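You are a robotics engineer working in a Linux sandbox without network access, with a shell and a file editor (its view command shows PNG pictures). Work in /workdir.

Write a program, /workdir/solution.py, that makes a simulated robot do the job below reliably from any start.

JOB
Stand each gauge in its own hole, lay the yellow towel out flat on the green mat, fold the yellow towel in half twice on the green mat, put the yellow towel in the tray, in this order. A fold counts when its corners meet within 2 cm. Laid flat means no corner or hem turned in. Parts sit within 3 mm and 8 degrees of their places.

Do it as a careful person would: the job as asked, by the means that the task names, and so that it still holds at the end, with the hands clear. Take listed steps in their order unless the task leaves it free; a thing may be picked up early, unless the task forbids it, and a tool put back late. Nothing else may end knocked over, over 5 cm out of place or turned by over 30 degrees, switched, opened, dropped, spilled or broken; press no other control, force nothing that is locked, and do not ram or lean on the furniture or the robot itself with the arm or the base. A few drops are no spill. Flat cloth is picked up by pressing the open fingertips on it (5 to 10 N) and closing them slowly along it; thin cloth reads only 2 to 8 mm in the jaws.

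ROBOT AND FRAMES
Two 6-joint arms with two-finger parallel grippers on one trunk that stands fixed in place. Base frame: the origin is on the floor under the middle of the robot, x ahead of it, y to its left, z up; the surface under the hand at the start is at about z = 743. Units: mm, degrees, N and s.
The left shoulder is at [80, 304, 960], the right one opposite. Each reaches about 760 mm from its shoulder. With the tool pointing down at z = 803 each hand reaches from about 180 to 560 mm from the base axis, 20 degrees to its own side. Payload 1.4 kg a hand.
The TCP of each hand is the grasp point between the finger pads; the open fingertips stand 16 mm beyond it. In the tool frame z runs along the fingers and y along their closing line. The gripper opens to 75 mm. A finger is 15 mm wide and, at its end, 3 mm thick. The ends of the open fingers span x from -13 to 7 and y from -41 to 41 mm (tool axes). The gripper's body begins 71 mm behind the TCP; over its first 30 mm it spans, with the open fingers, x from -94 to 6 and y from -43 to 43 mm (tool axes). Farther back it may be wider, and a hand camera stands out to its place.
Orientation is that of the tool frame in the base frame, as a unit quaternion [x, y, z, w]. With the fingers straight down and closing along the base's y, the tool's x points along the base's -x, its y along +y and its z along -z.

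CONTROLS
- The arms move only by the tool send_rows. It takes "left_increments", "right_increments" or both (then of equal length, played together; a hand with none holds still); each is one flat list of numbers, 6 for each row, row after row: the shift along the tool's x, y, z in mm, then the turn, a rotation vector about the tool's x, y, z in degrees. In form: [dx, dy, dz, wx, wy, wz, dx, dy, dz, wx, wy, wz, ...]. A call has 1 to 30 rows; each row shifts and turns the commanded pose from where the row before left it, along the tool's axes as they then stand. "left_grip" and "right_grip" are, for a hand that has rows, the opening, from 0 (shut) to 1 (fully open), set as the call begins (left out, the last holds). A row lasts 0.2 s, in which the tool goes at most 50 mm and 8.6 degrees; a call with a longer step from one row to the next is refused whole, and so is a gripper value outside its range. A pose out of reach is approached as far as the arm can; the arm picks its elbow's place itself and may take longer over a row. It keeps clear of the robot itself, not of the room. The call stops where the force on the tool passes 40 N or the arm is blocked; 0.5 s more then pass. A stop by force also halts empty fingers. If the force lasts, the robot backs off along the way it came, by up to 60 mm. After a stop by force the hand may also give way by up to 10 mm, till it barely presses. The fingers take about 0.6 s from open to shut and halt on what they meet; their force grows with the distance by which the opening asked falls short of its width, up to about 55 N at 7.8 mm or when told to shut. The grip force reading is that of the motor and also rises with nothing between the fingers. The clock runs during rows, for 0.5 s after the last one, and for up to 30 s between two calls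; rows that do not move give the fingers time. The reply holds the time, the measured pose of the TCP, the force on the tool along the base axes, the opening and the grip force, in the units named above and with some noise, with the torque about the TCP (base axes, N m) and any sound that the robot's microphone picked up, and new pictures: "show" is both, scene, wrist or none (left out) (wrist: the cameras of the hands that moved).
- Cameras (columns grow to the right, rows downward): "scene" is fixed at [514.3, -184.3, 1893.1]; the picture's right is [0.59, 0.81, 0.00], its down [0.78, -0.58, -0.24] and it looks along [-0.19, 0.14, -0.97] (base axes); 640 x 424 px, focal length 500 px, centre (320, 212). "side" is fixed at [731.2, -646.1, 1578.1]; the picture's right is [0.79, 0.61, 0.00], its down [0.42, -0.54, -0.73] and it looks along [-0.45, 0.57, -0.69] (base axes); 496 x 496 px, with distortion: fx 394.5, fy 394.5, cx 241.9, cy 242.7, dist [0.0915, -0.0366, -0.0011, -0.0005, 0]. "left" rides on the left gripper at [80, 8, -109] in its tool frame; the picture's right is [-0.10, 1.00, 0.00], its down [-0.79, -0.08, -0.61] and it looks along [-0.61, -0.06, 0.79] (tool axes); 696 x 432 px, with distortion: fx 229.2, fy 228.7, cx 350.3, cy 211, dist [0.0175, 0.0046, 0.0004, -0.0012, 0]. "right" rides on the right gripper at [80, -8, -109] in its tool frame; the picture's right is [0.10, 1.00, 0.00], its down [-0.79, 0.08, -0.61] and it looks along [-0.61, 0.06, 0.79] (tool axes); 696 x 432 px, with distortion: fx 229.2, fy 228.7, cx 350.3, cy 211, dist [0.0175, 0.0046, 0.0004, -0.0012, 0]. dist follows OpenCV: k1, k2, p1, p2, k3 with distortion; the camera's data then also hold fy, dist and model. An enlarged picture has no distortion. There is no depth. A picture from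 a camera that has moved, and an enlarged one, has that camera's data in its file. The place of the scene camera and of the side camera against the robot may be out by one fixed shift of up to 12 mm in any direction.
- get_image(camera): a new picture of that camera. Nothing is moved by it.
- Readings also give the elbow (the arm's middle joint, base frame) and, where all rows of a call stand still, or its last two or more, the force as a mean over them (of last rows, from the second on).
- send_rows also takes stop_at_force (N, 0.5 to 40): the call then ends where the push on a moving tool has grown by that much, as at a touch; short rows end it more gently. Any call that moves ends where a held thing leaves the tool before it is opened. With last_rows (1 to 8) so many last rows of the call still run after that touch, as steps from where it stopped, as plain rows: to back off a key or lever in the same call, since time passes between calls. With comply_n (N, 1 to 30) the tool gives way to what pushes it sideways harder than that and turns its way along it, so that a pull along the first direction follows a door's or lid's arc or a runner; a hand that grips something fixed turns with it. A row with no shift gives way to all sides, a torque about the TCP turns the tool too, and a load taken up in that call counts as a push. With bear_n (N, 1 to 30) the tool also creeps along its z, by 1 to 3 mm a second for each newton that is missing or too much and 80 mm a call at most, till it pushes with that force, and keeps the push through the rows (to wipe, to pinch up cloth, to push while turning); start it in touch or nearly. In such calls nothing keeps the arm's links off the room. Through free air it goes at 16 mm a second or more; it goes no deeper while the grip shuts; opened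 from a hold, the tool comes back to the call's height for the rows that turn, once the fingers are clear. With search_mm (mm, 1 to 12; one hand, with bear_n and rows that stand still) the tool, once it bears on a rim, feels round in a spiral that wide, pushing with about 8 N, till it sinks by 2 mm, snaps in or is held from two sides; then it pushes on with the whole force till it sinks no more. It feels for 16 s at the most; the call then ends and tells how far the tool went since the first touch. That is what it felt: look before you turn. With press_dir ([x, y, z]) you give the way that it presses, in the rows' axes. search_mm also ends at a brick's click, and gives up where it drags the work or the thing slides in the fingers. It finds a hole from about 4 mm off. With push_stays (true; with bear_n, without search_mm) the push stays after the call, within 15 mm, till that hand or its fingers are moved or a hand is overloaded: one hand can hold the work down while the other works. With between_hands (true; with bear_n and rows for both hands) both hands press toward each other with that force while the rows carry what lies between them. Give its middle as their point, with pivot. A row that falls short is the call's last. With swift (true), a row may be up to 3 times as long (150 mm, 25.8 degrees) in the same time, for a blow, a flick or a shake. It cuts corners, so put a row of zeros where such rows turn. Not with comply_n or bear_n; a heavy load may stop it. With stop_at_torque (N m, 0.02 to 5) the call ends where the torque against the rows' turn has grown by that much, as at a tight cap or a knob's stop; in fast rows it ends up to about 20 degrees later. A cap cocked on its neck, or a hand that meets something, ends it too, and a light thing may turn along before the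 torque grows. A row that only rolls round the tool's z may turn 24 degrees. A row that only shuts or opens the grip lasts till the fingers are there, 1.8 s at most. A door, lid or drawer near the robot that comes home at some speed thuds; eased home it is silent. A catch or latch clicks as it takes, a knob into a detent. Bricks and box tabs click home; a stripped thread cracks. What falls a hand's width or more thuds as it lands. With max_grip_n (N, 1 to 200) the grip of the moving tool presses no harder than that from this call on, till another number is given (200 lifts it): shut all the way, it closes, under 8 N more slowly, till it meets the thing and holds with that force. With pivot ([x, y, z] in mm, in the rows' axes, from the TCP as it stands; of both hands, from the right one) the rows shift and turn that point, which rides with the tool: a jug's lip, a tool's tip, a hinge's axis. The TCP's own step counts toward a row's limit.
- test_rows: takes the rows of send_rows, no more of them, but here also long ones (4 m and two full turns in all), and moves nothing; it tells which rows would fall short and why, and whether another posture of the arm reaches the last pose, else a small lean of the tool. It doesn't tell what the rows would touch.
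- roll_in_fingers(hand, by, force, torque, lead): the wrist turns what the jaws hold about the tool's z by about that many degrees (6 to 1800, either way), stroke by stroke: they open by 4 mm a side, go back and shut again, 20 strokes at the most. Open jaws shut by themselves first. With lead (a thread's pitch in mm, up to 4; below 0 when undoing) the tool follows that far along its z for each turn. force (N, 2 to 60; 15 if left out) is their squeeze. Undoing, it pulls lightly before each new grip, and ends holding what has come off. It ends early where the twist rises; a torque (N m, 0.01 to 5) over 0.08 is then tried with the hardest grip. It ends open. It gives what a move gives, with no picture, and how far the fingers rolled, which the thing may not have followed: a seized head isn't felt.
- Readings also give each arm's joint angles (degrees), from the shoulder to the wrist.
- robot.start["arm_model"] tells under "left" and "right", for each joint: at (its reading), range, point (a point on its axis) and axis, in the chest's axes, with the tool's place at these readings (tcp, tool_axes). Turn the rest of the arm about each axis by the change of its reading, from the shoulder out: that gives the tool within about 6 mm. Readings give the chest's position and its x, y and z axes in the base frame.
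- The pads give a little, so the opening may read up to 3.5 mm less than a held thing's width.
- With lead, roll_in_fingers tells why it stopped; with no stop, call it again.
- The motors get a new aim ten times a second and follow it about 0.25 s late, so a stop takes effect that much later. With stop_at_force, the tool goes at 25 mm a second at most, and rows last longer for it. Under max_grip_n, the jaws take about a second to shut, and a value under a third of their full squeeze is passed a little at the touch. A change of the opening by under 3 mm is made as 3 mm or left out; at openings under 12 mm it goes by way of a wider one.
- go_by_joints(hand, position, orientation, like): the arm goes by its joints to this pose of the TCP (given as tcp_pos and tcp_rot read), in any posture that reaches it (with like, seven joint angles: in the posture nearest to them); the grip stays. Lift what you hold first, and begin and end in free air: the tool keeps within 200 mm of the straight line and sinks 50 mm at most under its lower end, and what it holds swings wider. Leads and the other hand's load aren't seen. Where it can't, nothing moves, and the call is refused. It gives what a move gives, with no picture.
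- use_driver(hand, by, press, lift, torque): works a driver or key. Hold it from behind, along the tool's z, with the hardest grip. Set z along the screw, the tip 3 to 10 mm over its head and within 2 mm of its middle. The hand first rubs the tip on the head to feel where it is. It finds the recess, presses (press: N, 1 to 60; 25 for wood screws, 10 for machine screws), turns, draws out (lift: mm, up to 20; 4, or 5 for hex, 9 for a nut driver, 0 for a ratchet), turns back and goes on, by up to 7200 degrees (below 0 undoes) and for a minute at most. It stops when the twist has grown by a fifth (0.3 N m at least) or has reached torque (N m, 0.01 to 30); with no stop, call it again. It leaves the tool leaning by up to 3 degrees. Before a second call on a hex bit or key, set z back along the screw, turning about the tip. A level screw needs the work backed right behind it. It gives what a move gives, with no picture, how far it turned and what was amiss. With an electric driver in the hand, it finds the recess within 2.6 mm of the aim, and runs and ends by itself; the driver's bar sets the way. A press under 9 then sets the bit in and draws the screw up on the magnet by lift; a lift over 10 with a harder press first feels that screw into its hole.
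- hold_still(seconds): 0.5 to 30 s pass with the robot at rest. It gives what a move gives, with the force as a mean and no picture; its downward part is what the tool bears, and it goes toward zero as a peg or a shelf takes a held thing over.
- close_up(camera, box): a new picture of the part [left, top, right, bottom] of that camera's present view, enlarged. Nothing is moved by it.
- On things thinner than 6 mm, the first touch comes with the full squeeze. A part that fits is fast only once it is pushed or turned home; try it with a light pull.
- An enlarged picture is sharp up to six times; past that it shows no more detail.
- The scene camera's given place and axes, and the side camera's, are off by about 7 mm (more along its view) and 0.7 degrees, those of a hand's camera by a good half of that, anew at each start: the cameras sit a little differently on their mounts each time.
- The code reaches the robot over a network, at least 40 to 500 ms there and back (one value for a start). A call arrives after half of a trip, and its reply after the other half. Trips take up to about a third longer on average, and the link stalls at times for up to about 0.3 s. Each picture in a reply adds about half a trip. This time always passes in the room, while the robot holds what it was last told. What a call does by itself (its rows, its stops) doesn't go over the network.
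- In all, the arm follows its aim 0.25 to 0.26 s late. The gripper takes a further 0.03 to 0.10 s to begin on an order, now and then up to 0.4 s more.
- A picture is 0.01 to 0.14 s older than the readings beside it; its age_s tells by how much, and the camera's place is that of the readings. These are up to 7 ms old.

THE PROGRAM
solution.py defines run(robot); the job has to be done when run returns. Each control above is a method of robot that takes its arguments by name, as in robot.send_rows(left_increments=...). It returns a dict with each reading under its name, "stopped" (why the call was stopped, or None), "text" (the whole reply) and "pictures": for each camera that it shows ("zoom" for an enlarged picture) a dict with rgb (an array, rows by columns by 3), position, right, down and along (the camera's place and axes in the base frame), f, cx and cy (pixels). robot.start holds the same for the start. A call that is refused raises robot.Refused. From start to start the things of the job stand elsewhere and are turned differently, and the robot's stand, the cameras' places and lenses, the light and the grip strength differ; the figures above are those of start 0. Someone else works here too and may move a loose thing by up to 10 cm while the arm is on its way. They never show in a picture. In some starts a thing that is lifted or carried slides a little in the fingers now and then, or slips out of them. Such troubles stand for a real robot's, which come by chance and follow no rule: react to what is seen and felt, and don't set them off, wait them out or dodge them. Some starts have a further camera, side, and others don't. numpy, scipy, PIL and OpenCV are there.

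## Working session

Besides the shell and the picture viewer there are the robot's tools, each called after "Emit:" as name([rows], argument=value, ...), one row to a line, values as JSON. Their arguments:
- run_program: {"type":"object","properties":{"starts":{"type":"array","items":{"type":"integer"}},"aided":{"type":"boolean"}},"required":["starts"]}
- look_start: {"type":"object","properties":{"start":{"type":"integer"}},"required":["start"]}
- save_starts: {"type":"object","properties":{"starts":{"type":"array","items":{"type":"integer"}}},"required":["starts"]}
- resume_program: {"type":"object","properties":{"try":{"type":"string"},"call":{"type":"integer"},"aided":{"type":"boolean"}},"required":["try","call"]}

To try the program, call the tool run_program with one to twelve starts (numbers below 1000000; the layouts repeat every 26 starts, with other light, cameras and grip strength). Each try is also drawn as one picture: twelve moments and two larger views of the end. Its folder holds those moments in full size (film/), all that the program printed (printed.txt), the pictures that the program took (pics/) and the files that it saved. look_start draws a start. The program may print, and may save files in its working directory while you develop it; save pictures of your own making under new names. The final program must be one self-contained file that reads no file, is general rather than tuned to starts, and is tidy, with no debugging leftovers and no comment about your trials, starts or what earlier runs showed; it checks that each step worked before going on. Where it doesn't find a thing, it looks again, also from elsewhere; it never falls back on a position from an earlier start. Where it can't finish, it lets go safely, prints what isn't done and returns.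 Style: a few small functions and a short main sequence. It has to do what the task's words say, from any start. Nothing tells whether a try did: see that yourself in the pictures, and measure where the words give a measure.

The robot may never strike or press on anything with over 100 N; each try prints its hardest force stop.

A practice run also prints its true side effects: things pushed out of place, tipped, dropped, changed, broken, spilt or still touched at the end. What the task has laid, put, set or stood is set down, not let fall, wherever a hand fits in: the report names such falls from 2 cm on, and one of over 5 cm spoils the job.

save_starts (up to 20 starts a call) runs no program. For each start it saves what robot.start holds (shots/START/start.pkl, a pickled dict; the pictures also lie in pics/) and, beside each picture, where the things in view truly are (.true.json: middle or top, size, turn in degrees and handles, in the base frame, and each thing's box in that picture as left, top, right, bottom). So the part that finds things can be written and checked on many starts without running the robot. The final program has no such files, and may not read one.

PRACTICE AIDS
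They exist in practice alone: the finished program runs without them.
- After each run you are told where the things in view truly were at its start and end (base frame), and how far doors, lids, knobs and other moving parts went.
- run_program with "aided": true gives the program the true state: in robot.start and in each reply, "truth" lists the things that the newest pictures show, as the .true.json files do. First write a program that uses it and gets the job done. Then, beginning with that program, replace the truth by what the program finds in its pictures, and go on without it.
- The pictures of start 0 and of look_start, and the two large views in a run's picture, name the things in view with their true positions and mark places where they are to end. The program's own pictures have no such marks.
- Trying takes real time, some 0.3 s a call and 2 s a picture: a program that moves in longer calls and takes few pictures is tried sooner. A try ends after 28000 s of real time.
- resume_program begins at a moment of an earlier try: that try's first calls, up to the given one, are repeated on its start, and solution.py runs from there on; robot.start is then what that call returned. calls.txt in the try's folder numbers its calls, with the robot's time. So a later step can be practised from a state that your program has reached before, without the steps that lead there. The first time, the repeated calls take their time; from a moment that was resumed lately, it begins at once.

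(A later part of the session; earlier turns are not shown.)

```bash
cd /workdir; ls; wc -l src/*; cat build.sh; cat src/a_core.py
```

```text
__pycache__
build.sh
cal.pkl
cam.py
kin.py
last.py
lib.py
mont.py
mv.py
pics
poses.pkl
runs
shots
show.py
solution.py
src
start0
state
t1.py
t10.py
t11.py
t12.py
t13.py
t14.py
t15.py
t16.py
t17.py
t18.py
t19.py
t2.py
t20.py
t21.py
t22.py
t3.py
t4.py
t5.py
t6.py
t7.py
t8.py
t9.py
tab.py
v
  381 src/a_core.py
  132 src/b_calib.py
   42 src/c_plan.py
  102 src/d_see.py
   71 src/dev.py
   25 src/x1.py
   56 src/x2.py
   18 src/x3.py
   55 src/x4.py
   31 src/x5.py
    7 src/x6.py
   19 src/y0.py
   59 src/y1.py
  104 src/y2.py
   21 src/y3.py
 1123 total
#!/bin/bash
cd /workdir/src; cat "$@" > ../solution.py; python3 -m py_compile ../solution.py
import cv2
import numpy as np
from scipy import ndimage
from scipy.optimize import least_squares, linear_sum_assignment

TABLE_Z, MAT_Z, MAT_HALF = 740.0, 743.0, 260.0
UP = np.array([0.0, 0.0, 1.0])


class Failed(Exception):
    """A step could not be done."""


# ---------------------------------------------------------------- geometry

def rot(x=0.0, y=0.0, z=0.0):
    return cv2.Rodrigues(np.radians([x, y, z]).astype(float))[0]


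def rotvec(R):
    """Rotation vector in degrees, exact for tiny turns too."""
    v = np.array([R[2, 1] - R[1, 2], R[0, 2] - R[2, 0], R[1, 0] - R[0, 1]]) / 2
    if np.trace(R) > 2.99:
        return np.degrees(v * (1 + v @ v / 6))
    return np.degrees(cv2.Rodrigues(R)[0].ravel())


def frame(p=(0, 0, 0), R=None):
    T = np.eye(4)
    T[:3, 3] = p
    T[:3, :3] = np.eye(3) if R is None else R
    return T


def twist(x):
    return frame(x[:3], rot(*x[3:6]))


def flat(x, y, yaw, z=0.0):
    return frame((x, y, z), rot(z=yaw))


def inv(T):
    return frame(-T[:3, :3].T @ T[:3, 3], T[:3, :3].T)


def apply(T, points):
    return np.asarray(points, float) @ T[:3, :3].T + T[:3, 3]


def shifted(T, by):
    return frame(T[:3, 3] + by, T[:3, :3])


def blend(A, B, t):
    turn = rot(*(t * rotvec(A[:3, :3].T @ B[:3, :3])))
    return frame(A[:3, 3] + t * (B[:3, 3] - A[:3, 3]), A[:3, :3] @ turn)


def unit(v):
    return v / (np.linalg.norm(v, axis=-1, keepdims=True) + 1e-12)


def dist(a, b):
    return np.linalg.norm(np.subtract(a, b), axis=-1)


def heading(v):
    return np.degrees(np.arctan2(v[1], v[0]))


def toward(angle):
    return np.array([np.cos(np.radians(angle)), np.sin(np.radians(angle))])


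def wrap(angle):
    return (angle + 180) % 360 - 180


def tool(p, yaw=0.0, tilt=0.0):
    """Tool pose with level jaws, the fingers leaning by tilt from straight down toward yaw."""
    return frame(p, rot(z=yaw) @ rot(y=-tilt) @ np.diag([-1.0, 1.0, -1.0]))


# ---------------------------------------------------------------- cameras

class View:
    """A picture with the pose of its camera."""

    def __init__(self, pic):
        self.rgb = pic["rgb"]
        u, _, vt = np.linalg.svd(np.array([pic["right"], pic["down"], pic["along"]]).T)
        self.pose = self.read = frame(pic["position"], u @ vt)
        self.f = pic["f"]
        self.K = np.array([[self.f, 0, pic["cx"]], [0, pic.get("fy", self.f), pic["cy"]], [0, 0, 1.0]])
        self.dist = np.array(pic.get("dist", np.zeros(5)), float)

    @property
    def eye(self):
        return self.pose[:3, 3]

    def pixels(self, points, pose=None):
        p = apply(inv(self.pose if pose is None else pose), points)
        x, y = p[..., 0] / np.maximum(p[..., 2], 1), p[..., 1] / np.maximum(p[..., 2], 1)
        k1, k2, p1, p2, k3 = self.dist
        r = np.minimum(x * x + y * y, 6.0)
        g = 1 + r * (k1 + r * (k2 + r * k3))
        u, v = x * g + 2 * p1 * x * y + p2 * (r + 2 * x * x), y * g + p1 * (r + 2 * y * y) + 2 * p2 * x * y
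        return np.stack([self.f * u + self.K[0, 2] - 0.5, self.K[1, 1] * v + self.K[1, 2] - 0.5], -1)

    def rays(self, pixels):
        """Unit rays in the camera's own axes."""
        n = cv2.undistortPoints(np.asarray(pixels, float).reshape(-1, 1, 2) + 0.5, self.K, self.dist).reshape(-1, 2)
        return unit(np.c_[n, np.ones(len(n))])

    def on_level(self, pixels, z):
        d = self.rays(pixels) @ self.pose[:3, :3].T
        return self.eye + d * ((z - self.eye[2]) / np.minimum(d[:, 2], -1e-3))[:, None]

    def shows(self, pixels, margin=0):
        size = np.array(self.rgb.shape[1::-1])
        return ((pixels >= margin) & (pixels <= size - 1 - margin)).all(-1)

    def from_above(self, image, centre, half, z, step):
        """The image laid onto a level plane: columns along x, rows along y."""
        g = np.arange(-half, half, step)
        x, y = np.meshgrid(g + centre[0], g + centre[1])
        m = self.pixels(np.dstack([x, y, np.full_like(x, z)])).astype(np.float32)
        return cv2.remap(image, m[..., 0], m[..., 1], cv2.INTER_LINEAR)


def sample(image, pixels):
    return ndimage.map_coordinates(image, [pixels[..., 1], pixels[..., 0]], order=1, mode="nearest")


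class Colours:
    """Masks of the things' colours in a picture."""

    def __init__(self, rgb, blur=0.8):
        r, g, b = cv2.GaussianBlur(rgb.astype(np.float32), (0, 0), blur).transpose(2, 0, 1)
        self.light = (r + g + b) / 3
        total = r + g + b + 15
        self.greenness, self.warmth = (g - (r + b) / 2) / total, (r - b) / total
        self.redness, self.yellowness = (r - g) / total, (g - b) / total
        self.green = (self.greenness > 0.04) & (self.redness < -0.04)
        self.red = (self.redness > 0.22) & (self.yellowness < 0.08)
        self.yellow = (self.yellowness > 0.17) & (self.redness > 0)
        self.oak = (self.warmth > 0.06) & (self.yellowness > 0.015) & (self.redness > 0) & ~self.red & ~self.yellow


def blobs(mask, least):
    """The connected parts of a mask, the largest first."""
    _, labels, stats, _ = cv2.connectedComponentsWithStats(mask.astype(np.uint8))
    order = 1 + np.argsort(-stats[1:, cv2.CC_STAT_AREA])
    return [labels == i for i in order if stats[i, cv2.CC_STAT_AREA] >= least]


def outline(mask):
    contours, _ = cv2.findContours(mask.astype(np.uint8), cv2.RETR_EXTERNAL, cv2.CHAIN_APPROX_NONE)
    return max(contours, key=cv2.contourArea)[:, 0].astype(float)


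def find_edges(field, pixels, normals, reach):
    """Where the field falls most steeply along each normal: the pixels, and by how much it falls."""
    s = np.arange(-reach - 1, reach + 1.01, 0.25)
    values = sample(field, pixels[:, None] + s[:, None] * normals[:, None])
    fall = values[:, :-8] - values[:, 8:]
    near = np.abs(np.arange(fall.shape[1]) - fall.argmax(1)[:, None]) < 7
    weight = np.clip(fall - 0.6 * fall.max(1, keepdims=True), 0, None) * near
    return pixels + normals * (weight @ s[4:-4] / (weight.sum(1) + 1e-9))[:, None], fall.max(1)


# ---------------------------------------------------------------- arms

SHOULDER_OUT, UPPER_ARM, FOREARM, WRIST_DROP, ELBOW_STRAIGHT = 20.0, 264.0, 252.3, 74.0, 13.76
WRIST_IN_TOOL = np.array([-44.0, 0.0, -166.3])
JOINT_LOW = np.array([-140.0, -80.0, 20.0, -86.0, -86.0, -116.0])
JOINT_HIGH = np.array([140.0, 115.0, 170.0, 86.0, 86.0, 116.0])


class Arm:
    """Kinematics of one arm. Its errors: six joint offsets, a shift of its base, and the seat of its camera."""

    def __init__(self, name, start):
        self.name = name
        self.side = 1 if name == "left" else -1
        points = np.add(start["arm_model"][name]["point"], start["chest position"])
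        self.base = np.r_[points[0, :2], points[1, 2]]
        self.errors, self.learnt, self.run = np.zeros(15), np.zeros((2, 6)), np.zeros(6)
        self.read(start)
        self.command = self.q
        self.mount = inv(self.forward(self.q)) @ View(start["pictures"][name]).read

    def read(self, reply):
        *axis, w = reply[self.name + "_tcp_rot"]
        turn = rot(*(unit(np.array(axis)) * 2 * np.degrees(np.arctan2(np.linalg.norm(axis), w))))
        self.q = self.solve(frame(reply[self.name + "_tcp_pos"], turn))
        self.width = reply[self.name + "_width"]

    def forward(self, q):
        a, b, c = np.radians([q[1], q[1] + q[2] - ELBOW_STRAIGHT, q[1] + q[2] + q[3] - 180])
        out = SHOULDER_OUT + UPPER_ARM * np.sin(a) + FOREARM * np.sin(b) - WRIST_DROP * np.sin(c)
        up = UPPER_ARM * np.cos(a) + FOREARM * np.cos(b) - WRIST_DROP * np.cos(c)
        R = rot(z=q[0]) @ rot(y=np.degrees(c)) @ rot(x=q[4]) @ rot(z=q[5]) @ np.diag([-1.0, 1.0, -1.0])
        return frame(self.base + np.r_[out * toward(q[0]), up] - R @ WRIST_IN_TOOL, R)

    def solve(self, T):
        wrist = apply(T, WRIST_IN_TOOL) - self.base
        M = rot(z=-heading(wrist)) @ T[:3, :3] @ np.diag([-1.0, 1.0, -1.0])
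        pitch = np.arctan2(M[0, 2], M[2, 2])
        out = np.hypot(*wrist[:2]) - SHOULDER_OUT + WRIST_DROP * np.sin(pitch)
        up = wrist[2] + WRIST_DROP * np.cos(pitch)
        cosine = (out ** 2 + up ** 2 - UPPER_ARM ** 2 - FOREARM ** 2) / (2 * UPPER_ARM * FOREARM)
        bend = np.arccos(np.clip(cosine, -1, 1))
        lift = np.arctan2(out, up) - np.arctan2(FOREARM * np.sin(bend), UPPER_ARM + FOREARM * np.cos(bend))
        q = np.degrees([0, lift, bend, pitch - lift - bend, -np.arcsin(np.clip(M[1, 2], -1, 1)),
                        np.arctan2(M[1, 0], M[1, 1])])
        return q + [heading(wrist), 0, ELBOW_STRAIGHT - 100 * max(cosine - 1, 0), 180 - ELBOW_STRAIGHT, 0, 0]

    def true_pose(self, q, errors):
        return shifted(self.forward(q + errors[:6]), errors[6:9])

    def true_camera(self, q, errors):
        return self.true_pose(q, errors) @ self.mount @ twist(errors[9:])

    @property
    def pose(self):
        return self.true_pose(self.q, self.errors)

    @property
    def at(self):
        return self.pose[:3, 3]

    def joints(self, T):
        return self.solve(shifted(T, -self.errors[6:9])) - self.errors[:6]

    def margin(self, *poses):
        """Degrees left to the nearest joint limit."""
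        q = np.array([self.joints(T) for T in poses])
        return min((q - JOINT_LOW).min(), (JOINT_HIGH - q).min())

    def bearing(self, p):
        return heading(np.subtract(p[:2], self.base[:2]))

    def lead(self, q, way):
        """Degrees by which each joint's aim has to lie ahead of it to move it that way (1 or -1)."""
        out = dist(apply(self.forward(q), WRIST_IN_TOOL)[:2], self.base[:2]) / 500
        friction = np.array([0.48, 0.1 + 1.9 * out, 1.05, 1.3, 1.1, 0.85])
        return way * friction + np.array([0, 0.5 - out, 0, 0, 0, 0]) + np.where(way > 0, *self.learnt)

    def aims(self, path):
        """Joint aims that make the joints follow the path in spite of their friction and sag."""
        aims, last, lead = [self.command], self.q, np.clip(self.command - self.q, -4, 4)
        for q in np.clip(path, JOINT_LOW, JOINT_HIGH):
            way, share = np.where(q > last, 1, -1), np.minimum(np.abs(q - last) / 0.1, 1)
            lead = lead + share * (self.lead(q, way) - lead)
            self.run = np.where(way * self.run > 0, self.run, self.run * (1 - share)) + q - last
            aims.append(q + lead)
            last = q
        self.command = aims[-1]
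        return aims

    def learn(self, before):
        """After a free move, the joints that moved show how much lead they take."""
        way = np.where(self.run > 0, 1, -1)
        more = np.clip(self.command - self.q - self.lead(self.q, way), -1.5, 1.5)
        moved = np.abs(self.q - before) > 0.15
        self.learnt += np.array([way > 0, way < 0]) * np.where(moved | (more * way > 0), more, 0) * (abs(self.run) > 0.1)
        self.learnt = np.clip(self.learnt, -2.5, 2.5)


def steps_between(A, B, mm, degrees):
    return max(dist(A[:3, 3], B[:3, 3]) / mm, np.linalg.norm(rotvec(A[:3, :3].T @ B[:3, :3])) / degrees)


def row(A, B):
    step = inv(A) @ B
    return [float(v) for v in np.r_[step[:3, 3], rotvec(step[:3, :3])]]


class Rig:
    """The robot: two arms, their cameras and the fixed cameras."""

    def __init__(self, robot):
        self.robot = robot
        self.left, self.right = self.arms = [Arm(name, robot.start) for name in ("left", "right")]
        self.plain = {name: View(pic) for name, pic in robot.start["pictures"].items()}
        self.fixed = {name: view.read for name, view in self.plain.items() if name in ("scene", "side")}
        self.mat = None

    def call(self, control, **arguments):
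        reply = getattr(self.robot, control)(**arguments)
        for arm in self.arms:
            arm.read(reply)
        return reply

    def camera(self, name):
        arm = self.left if name == "left" else self.right
        return self.fixed[name] if name in self.fixed else arm.true_camera(arm.q, arm.errors)

    def look(self, camera, around=None, margin=8):
        """A picture; with points given, enlarged to the part that shows them."""
        if around is None:
            view = View(self.robot.get_image(camera=camera)["pictures"][camera])
        else:
            pixels = self.plain[camera].pixels(around, self.camera(camera))
            size = np.array(self.plain[camera].rgb.shape[1::-1])
            middle = np.clip((pixels.min(0) + pixels.max(0)) / 2, 0, size)
            half = np.maximum((pixels.max(0) - pixels.min(0)) / 2 + margin, size / 12)
            box = np.r_[np.maximum(middle - half, 0), np.minimum(middle + half, size)]
            view = View(self.robot.close_up(camera=camera, box=[int(v) for v in box])["pictures"]["zoom"])
        for arm in self.arms:
            if arm.name == camera:
                arm.q = arm.solve(view.read @ inv(arm.mount))
        view.pose = self.camera(camera)
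        return view

    def play(self, paths, grips=None, rest=2, pressing=False, **options):
        """Runs joint paths of equal length, one point a row. Returns why the robot stopped, or None."""
        before = {arm: arm.q for arm in paths}
        aims = {arm: arm.aims(path) for arm, path in paths.items()}
        rows = {arm: [] for arm in paths}
        for k in range(len(next(iter(paths.values())))):
            ends = {arm: (arm.forward(q[k]), arm.forward(q[k + 1])) for arm, q in aims.items()}
            n = 1 + int(max(steps_between(A, B, 49, 8.4) for A, B in ends.values()))
            for arm, (A, B) in ends.items():
                rows[arm] += [row(blend(A, B, i / n), blend(A, B, (i + 1) / n)) for i in range(n)]
        for arm in paths:
            rows[arm] += [[0.0] * 6] * rest
        for arm, width in (grips or {}).items():
            options[arm.name + "_grip"] = float(np.clip(width / 75, 0, 1))
        for k in range(0, len(next(iter(rows.values()))), 30):
            part = {arm.name + "_increments": sum(r[k:k + 30], []) for arm, r in rows.items()}
            stopped = self.call("send_rows", **part, **options)["stopped"]
            if stopped:
                for arm in paths:
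                    arm.command = arm.q
                return stopped
        for arm in paths:
            if rest and not pressing:
                arm.learn(before[arm])
            DEBUG_MOVE(arm, paths[arm], rest, pressing)
        return None

    def move(self, routes, speed=200.0, wiggle=0.0, **options):
        """Takes each hand straight from pose to pose of its route, all in step, swaying sideways by wiggle mm."""
        paths, last = {arm: [] for arm in routes}, {arm: arm.pose for arm in routes}
        for k in range(len(next(iter(routes.values())))):
            n = 1 + int(max(steps_between(last[arm], r[k], speed / 5, speed / 28) for arm, r in routes.items()))
            for arm, route in routes.items():
                paths[arm] += [arm.joints(blend(last[arm], route[k], (i + 1) / n)) for i in range(n)]
                last[arm] = route[k]
        for arm, path in paths.items():
            for k, q in enumerate(path[:-1]):
                q[0] += (-1) ** (k // 2) * np.degrees(wiggle / dist(arm.at[:2], arm.base[:2]))
        return self.play(paths, **options)

    def swing(self, goals, degrees=7.0, **options):
        """Takes the hands to their goals by turning each joint evenly, without dipping on the way."""
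        turns = {arm: arm.joints(T) - arm.q for arm, T in goals.items()}
        shares = np.linspace(0, 1, 2 + int(np.abs(list(turns.values())).max() / degrees))[1:]
        paths = {arm: [] for arm in goals}
        for arm, goal in goals.items():
            for t in shares:
                T = arm.true_pose(arm.q + t * turns[arm], arm.errors)
                dip = (1 - t) * arm.at[2] + t * goal[2, 3] - T[2, 3]
                paths[arm].append(arm.joints(shifted(T, max(dip, 0) * UP)))
        return self.play(paths, **options)

    def settle(self, goals, within=1.5, tries=3):
        """Takes out what is left of the hands' errors after a move."""
        for _ in range(tries):
            off = {arm: [T] for arm, T in goals.items() if steps_between(arm.pose, T, within, within * 0.7) > 1}
            if not off or self.move(off, 60, rest=1):
                return

    def grip(self, widths, rows=4, **options):
        """Sets the jaws while the hands stand still."""
        still = {arm.name + "_increments": [0.0] * 6 * rows for arm in widths}
        grips = {arm.name + "_grip": float(np.clip(w / 75, 0, 1)) for arm, w in widths.items() if w is not None}
        return self.call("send_rows", **still, **grips, **options)
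```

```bash
cd /workdir; cat src/b_calib.py src/c_plan.py src/d_see.py
```

```text
# ---------------------------------------------------------------- calibration

FINGERTIPS = np.array([[5.0, 39.8, 15.3], [5.0, -39.8, 15.3]])
USUAL_ERRORS = np.array([0.5, 0.5, 0.5, 2.5, 2, 2, 15, 15, 15, 3, 3, 4, 0.25, 0.25, 0.25])
STATIONS = ((400, 210, 960, -35, 15), (520, 160, 910, -35, 35), (440, 240, 930, -95, 5), (340, 170, 950, -75, 0),
            (300, 230, 980, 10, 0))


def mat_border(view):
    """Rays to the points where the mat's green meets the bare table."""
    c = Colours(view.rgb)
    parts = blobs(c.green, 400)
    if not parts:
        return np.zeros((0, 3))
    green = np.any(parts, axis=0)
    smooth = cv2.GaussianBlur(green.astype(np.float32), (0, 0), 2.5)
    points = np.argwhere(green & ~ndimage.binary_erosion(green))[::3, ::-1].astype(float)
    normals = -unit(np.stack([sample(g, points) for g in np.gradient(smooth)[::-1]], -1))
    points, _ = find_edges(c.greenness, points, normals, 2)
    beyond = points + 5 * normals
    bare = (sample(c.light, beyond) > 0.9 * sample(c.light, points - 5 * normals)) & (sample(c.warmth, beyond) < 0.04)
    return view.rays(points[bare & view.shows(beyond, 3)])


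def border_errors(rays, camera, mat):
    """By what angle, in thousandths, each ray passes the edge of the mat nearest to it."""
    T = inv(flat(*mat)) @ camera
    eye, rays = T[:3, 3], rays @ T[:3, :3].T
    hits = eye + rays * ((MAT_Z - eye[2]) / np.minimum(rays[:, 2], -1e-3))[:, None]
    out = np.eye(3)[np.abs(hits[:, :2]).argmax(1)] * np.sign(hits)
    edge = out * MAT_HALF + np.where(out @ eye > MAT_HALF, TABLE_Z, MAT_Z)[:, None] * UP
    return 1000 * (unit(np.cross(edge - eye, np.cross(UP, out))) * rays).sum(1)


def robust_fit(errors, x, scales):
    for scale in scales:
        x = least_squares(errors, x, loss="cauchy", f_scale=scale, max_nfev=15).x
    return x


def rough_mat(view):
    parts = blobs(Colours(view.rgb).green, 300)
    if not parts:
        raise Failed("the green mat is not in view")
    points = np.vstack([view.on_level(outline(part), MAT_Z)[:, :2] for part in parts])
    points = points[dist(points, np.median(points, axis=0)) < 3 * MAT_HALF]
    (x, y), _, angle = cv2.minAreaRect(points.astype(np.float32))
    return np.array([x, y, (angle + 45) % 90 - 45])


def cameras_over_mat(views, mat):
    """From the mat's edges, for each view of one camera: its pose in the mat's frame, and the weights of its parts."""
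    def errors_of(view):
        rays = mat_border(view)
        return lambda x: np.r_[border_errors(rays, view.read @ twist(x), mat), x[:3] / 30, x[3:] / 6]

    fits = [errors_of(view) for view in views]
    usual = np.median([robust_fit(errors, np.zeros(6), (100, 30)) for errors in fits], axis=0)
    for view, errors in zip(views, fits):
        fit = least_squares(errors, robust_fit(errors, usual, (25, 8)), loss="cauchy", f_scale=1.5)
        spread = 2 * np.linalg.inv(fit.jac.T @ fit.jac) + np.diag([1, 1, 1, 0.04, 0.04, 0.04])
        sound = len(fit.fun) > 60 and np.mean(np.abs(fit.fun) < 3) > 0.8 and dist(fit.x[:3], usual[:3]) < 25
        yield inv(flat(*mat)) @ view.read @ twist(fit.x), np.linalg.cholesky(np.linalg.inv(spread)).T * sound


def fingertip_pixels(views, mount):
    """The ends of the open fingers: they alone stay dark in all the pictures of a hand's camera."""
    light = np.max([Colours(view.rgb, 0.5).light for view in views], axis=0)
    tips = []
    for u, v in views[0].pixels(FINGERTIPS, mount).astype(int):
        patch = cv2.resize(light[v - 24:v + 30, u - 22:u + 22], None, fx=4, fy=4, interpolation=cv2.INTER_CUBIC)
        dark = patch < (np.percentile(patch, 5) + np.percentile(patch[:100], 12)) / 2
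        points = np.argwhere(blobs(dark, 1)[0])[:, ::-1]
        top = points[:, 1].min()
        tips.append((np.array([points[points[:, 1] < top + 8, 0].mean(), top]) - 1.5) / 4 + [u - 22, v - 24])
    return np.array(tips)


def fit_arms(arms, views, mat):
    """The errors of both arms and the place of the mat that best explain what the hand cameras saw."""
    seen = {arm: [(arm.solve(view.read @ inv(arm.mount)), *found)
                  for view, found in zip(views[arm], cameras_over_mat(views[arm], mat))] for arm in arms}
    tips = {arm: fingertip_pixels(views[arm], arm.mount) for arm in arms}

    def arm_errors(arm, x, mat):
        each = []
        for q, pose, weights in seen[arm]:
            off = inv(flat(*mat) @ pose) @ arm.true_camera(q, x)
            each.append(weights @ np.r_[off[:3, 3], rotvec(off[:3, :3])])
        fingers = views[arm][0].pixels(FINGERTIPS, arm.mount @ twist(x[9:])) - tips[arm]
        ahead = tool(np.r_[arm.base[:2] + [330, 0], 850])
        drift = arm.true_pose(arm.solve(ahead), x)[:3, 3] - ahead[:3, 3]
        return np.r_[np.concatenate(each), fingers.ravel() / 0.4, drift / 5, x / USUAL_ERRORS]

    def errors(x):
        return np.concatenate([arm_errors(arm, x[15 * k:15 * k + 15], x[30:]) for k, arm in enumerate(arms)])

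    x = robust_fit(errors, np.r_[np.zeros(30), mat], (50, 10, 2))
    DEBUG('calib', x[30:], np.sqrt(np.mean(errors(x) ** 2)), *[sum(w.any() for _, _, w in seen[a]) for a in arms])
    if min(sum(weights.any() for _, _, weights in seen[arm]) for arm in arms) < 3:
        raise Failed("the hand cameras can't make out the edges of the mat")
    return x[:30].reshape(2, 15), x[30:]


def calibrate(rig):
    """Finds the mat, and from views of its edges how the arms and cameras truly stand."""
    mat = rough_mat(rig.plain["scene"])
    views = {arm: [] for arm in rig.arms}
    for x, y, z, yaw, tilt in STATIONS:
        rig.swing({arm: tool((x, mat[1] + arm.side * y, z), arm.side * yaw, tilt) for arm in rig.arms},
                  rest=4, grips=dict.fromkeys(rig.arms, 75))
        for arm in rig.arms:
            views[arm].append(rig.look(arm.name))
    (rig.left.errors, rig.right.errors), rig.mat = fit_arms(rig.arms, views, mat)
    rig.swing({arm: parked(arm) for arm in rig.arms})
    for camera in rig.fixed:
        view = rig.look(camera)
        rays = mat_border(view)

        def errors(x):
            return np.r_[border_errors(rays, view.read @ twist(x), rig.mat), x[:3] / 8, x[3:] / 0.6]

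        x = robust_fit(errors, np.zeros(6), (40, 10, 2))
        rig.fixed[camera] = view.read @ twist(x)
        if np.median(np.abs(errors(x))) > 0.5: DEBUG(camera, x, np.median(np.abs(errors(x))), len(rays))


def parked(arm):
    """A pose that leaves the table free to be seen."""
    return tool((170, arm.side * 540, 1000), arm.side * 65, 5)


# ---------------------------------------------------------------- room for the hand

HOLES = {40: (-48, 25), 36: (2, 25), 32: (50, 25), 28: (-58, -24), 24: (-17, -24), 20: (22, -24), 16: (59, -24)}
BLOCK_HALF, BLOCK_TOP, HOLE_DEPTH = np.array([80.0, 53.0]), 770.0, 18.0
GAUGE_HEIGHT, STEEL_HEIGHT, HANDLE_RADIUS, GRIP_HEIGHT = 62.0, 23.0, 7.5, 52.0
BEAM = (flat(50, 0, 0), (112, 432), 0, 885)
# Balls (x, y, z, radius) in the tool frame that cover the fingers, the gripper's body, the wrist and the camera.
HAND = np.array([(x, side * y, z, r) for side in (1, -1) for x, y, z, r in (
    (-3, 14, 8, 9), (-5, 16, -10, 11), (-10, 20, -35, 16), (-15, 30, -75, 22), (-65, 25, -90, 30))]
    + [(-44, 0, -130, 40), (-44, 0, -166, 45), (30, 4, -109, 10), (55, 6, -109, 8), (80, 8, -109, 17)], float)


def post(p, radius, top):
    return flat(p[0], p[1], 0), (0, 0), radius, top


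def gauge_shape(size, foot):
    return [post(foot, size / 2, foot[2] + STEEL_HEIGHT), post(foot, HANDLE_RADIUS, foot[2] + GAUGE_HEIGHT)]


def clearance(T, things, balls=HAND):
    """The least gap between the hand and the things, each an upright rounded box: (place, half size, radius, top)."""
    centres = apply(T, balls[:, :3])
    gaps = [centres[:, 2] - MAT_Z]
    for place, half, radius, top in things:
        out = np.linalg.norm(np.maximum(np.abs(apply(inv(place), centres)[:, :2]) - half, 0), axis=1) - radius
        gaps.append(np.hypot(np.maximum(out, 0), np.maximum(centres[:, 2] - top, 0)))
    return (np.array(gaps) - balls[:, 3]).min()


def best_grip(arm, foot, tilt, things):
    """The best pose at this tilt for holding a gauge that stands at foot, and its worth: below 0 it won't do."""
    options = []
    for turn in range(-100, 101, 10):
        T = tool(foot + GRIP_HEIGHT * UP, arm.bearing(foot) + turn, tilt)
        room = min(arm.margin(T, shifted(T, 80 * UP)) - 1, 15)
        if room > 0:
            room = min(room, 2 * (clearance(T, things + [BEAM]) - 4))
        options.append((room - abs(turn) / 40 * (room > 3), T))
    return max(options, key=lambda option: option[0])


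# ---------------------------------------------------------------- seeing the block and the gauges

def circle(radius, z, centre=(0, 0)):
    return np.c_[centre + radius * toward(np.arange(0, 360, 12)).T, np.full(30, z)]


def rectangle(half, z):
    return np.c_[np.multiply(half, [(-1, -1), (-1, 1), (1, 1), (1, -1)]), np.full(4, z)]


def edge_points(loop, step):
    """Points along a closed loop, each with the loop's direction there."""
    edges = [(a, b, 1 + int(dist(a, b) / step)) for a, b in zip(loop, np.roll(loop, -1, axis=0))]
    return np.array([np.r_[a + (b - a) * (k + 0.5) / n, unit(b - a)] for a, b, n in edges for k in range(n)])


BLOCK_EDGES = np.vstack([edge_points(rectangle(BLOCK_HALF, 0), 4)]
                        + [edge_points(circle(size / 2 + 0.55, 0, at), 5) for size, at in HOLES.items()])
HANDLE = np.vstack([circle(HANDLE_RADIUS, 28), circle(HANDLE_RADIUS, 61), circle(HANDLE_RADIUS - 1, GAUGE_HEIGHT)])
NECK = np.vstack([circle(5, STEEL_HEIGHT), circle(5, 30)])


def handle_edges(view, T):
    """The outline of a gauge's red handle and neck, as seen in this view."""
    hulls = []
    for part in (HANDLE, NECK):
        pixels = view.pixels(apply(T, part)).astype(np.float32)
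        hull = cv2.convexHull(pixels, returnPoints=False).ravel()
        hulls.append((edge_points(part[hull], 1.5), pixels[hull]))
    return np.array([edge for (edges, _), (_, other) in zip(hulls, hulls[::-1])
                     for edge, pixel in zip(edges, view.pixels(apply(T, edges[:, :3])))
                     if cv2.pointPolygonTest(other, tuple(pixel), False) < 0])


def fit_edges(view, field, T, edges_of, freedom, reaches):
    """Moves a model till its edges lie where the field falls. Gives its pose and the share of edges that agree.

    The freedom is how far it may shift and turn, and how far inside the true edges the field may fall."""
    x, scale = np.zeros(7), view.f / dist(view.eye, T[:3, 3])
    for reach in reaches:
        edges, now = edges_of(T @ twist(x)), T @ twist(x)
        pixels = view.pixels(apply(now, edges[:, :3]))
        normals = unit(view.pixels(apply(now, edges[:, :3] + 0.1 * edges[:, 3:])) - pixels)[:, ::-1] * [1, -1]
        found, fall = find_edges(field, pixels, normals, max(reach * scale, 1.5))
        good = view.shows(found, 3) & (fall > 0.07)

        def errors(x):
            off = ((view.pixels(apply(T @ twist(x), edges[good, :3])) - found[good]) * normals[good]).sum(1)
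            off = (off - x[6] * scale) / max(0.15 * reach * scale, 0.3)
            return np.r_[np.sign(off) * np.sqrt(np.log1p(off ** 2) / 2), x / freedom]

        x = least_squares(errors, x, max_nfev=12, x_scale=freedom).x
    return T @ twist(x), np.sum(np.abs(errors(x)[:-7]) < 0.9) / max(view.shows(found).sum(), 0.4 * len(edges))


def oak_field(view, around):
    """About 1 on the block's top, less in its holes and beside it."""
    r, g, b = cv2.GaussianBlur(view.rgb.astype(np.float32), (0, 0), 0.8).transpose(2, 0, 1)
    field = np.clip(np.minimum(r - b, 3 * (g - b)), 0, None) * (g - b < 0.25 * (r + g + b))
    near = view.from_above(field * Colours(view.rgb).oak, around, 130, BLOCK_TOP, 3)
    return field / (np.percentile(near[near > 5], 75) if (near > 5).any() else 255)


def fit_block(view, T, reaches=(5, 3, 1.5, 1)):
    return fit_edges(view, oak_field(view, T[:2, 3]), T, lambda _: BLOCK_EDGES, (5, 5, 3, 0.3, 0.3, 3, 0.05), reaches)


def search_block(view, around, reach, yaws):
    """Tries the pattern of the block's top at every place within reach, then fits the best."""
    field = np.clip(oak_field(view, around), 0.45, 1.1) - 0.7
    top = view.from_above(field.astype(np.float32), around, reach + 110, BLOCK_TOP, 2)
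    grid = np.dstack(np.meshgrid(*[np.arange(-110, 110, 2)] * 2))
    pattern = (np.abs(grid) < BLOCK_HALF).all(-1).astype(np.float32)
    for size, at in HOLES.items():
        pattern[dist(grid, at) < size / 2] = -0.5
    pattern -= cv2.GaussianBlur(pattern, (0, 0), 3.5)
    options = []
    for yaw in yaws:
        turned = cv2.warpAffine(pattern, cv2.getRotationMatrix2D((55, 55), -float(yaw), 1), (110, 110))
        _, score, _, at = cv2.minMaxLoc(cv2.matchTemplate(top, turned, cv2.TM_CCORR))
        options.append((score, *(around[:2] + np.multiply(at, 2) - reach), yaw))
    return fit_block(view, flat(*max(options)[1:], BLOCK_TOP), (8, 5, 3, 1.5, 1))


def red_field(view):
    r, g, b = cv2.GaussianBlur(view.rgb.astype(np.float32), (0, 0), 0.6).transpose(2, 0, 1)
    return np.clip((r - 1.35 * g) / (r + g + b + 30) / 0.2, 0, 1)


def fit_gauge(view, guesses, freedom):
    """Fits the red handle, from the guess that suits the picture best."""
    field = red_field(view)
    inside = np.vstack([circle(5, z)[::5] for z in (31, 40, 50, 59)])
    around = np.vstack([circle(5, 67)[::5], circle(14, 34)[::3], circle(14, 56)[::3], circle(3, 17)[::5]])
    T = max(guesses, key=lambda T: 2 * sample(field, view.pixels(apply(T, inside))).mean()
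            - sample(field, view.pixels(apply(T, around))).mean())
    grip = frame(GRIP_HEIGHT * UP)
    T, share = fit_edges(view, field, T @ grip, lambda T: handle_edges(view, T @ inv(grip)) - np.r_[grip[:3, 3], 0, 0, 0],
                         np.r_[freedom, 0.01, 0.4], (4, 2, 1, 0.7))
    return T @ inv(grip), share
```

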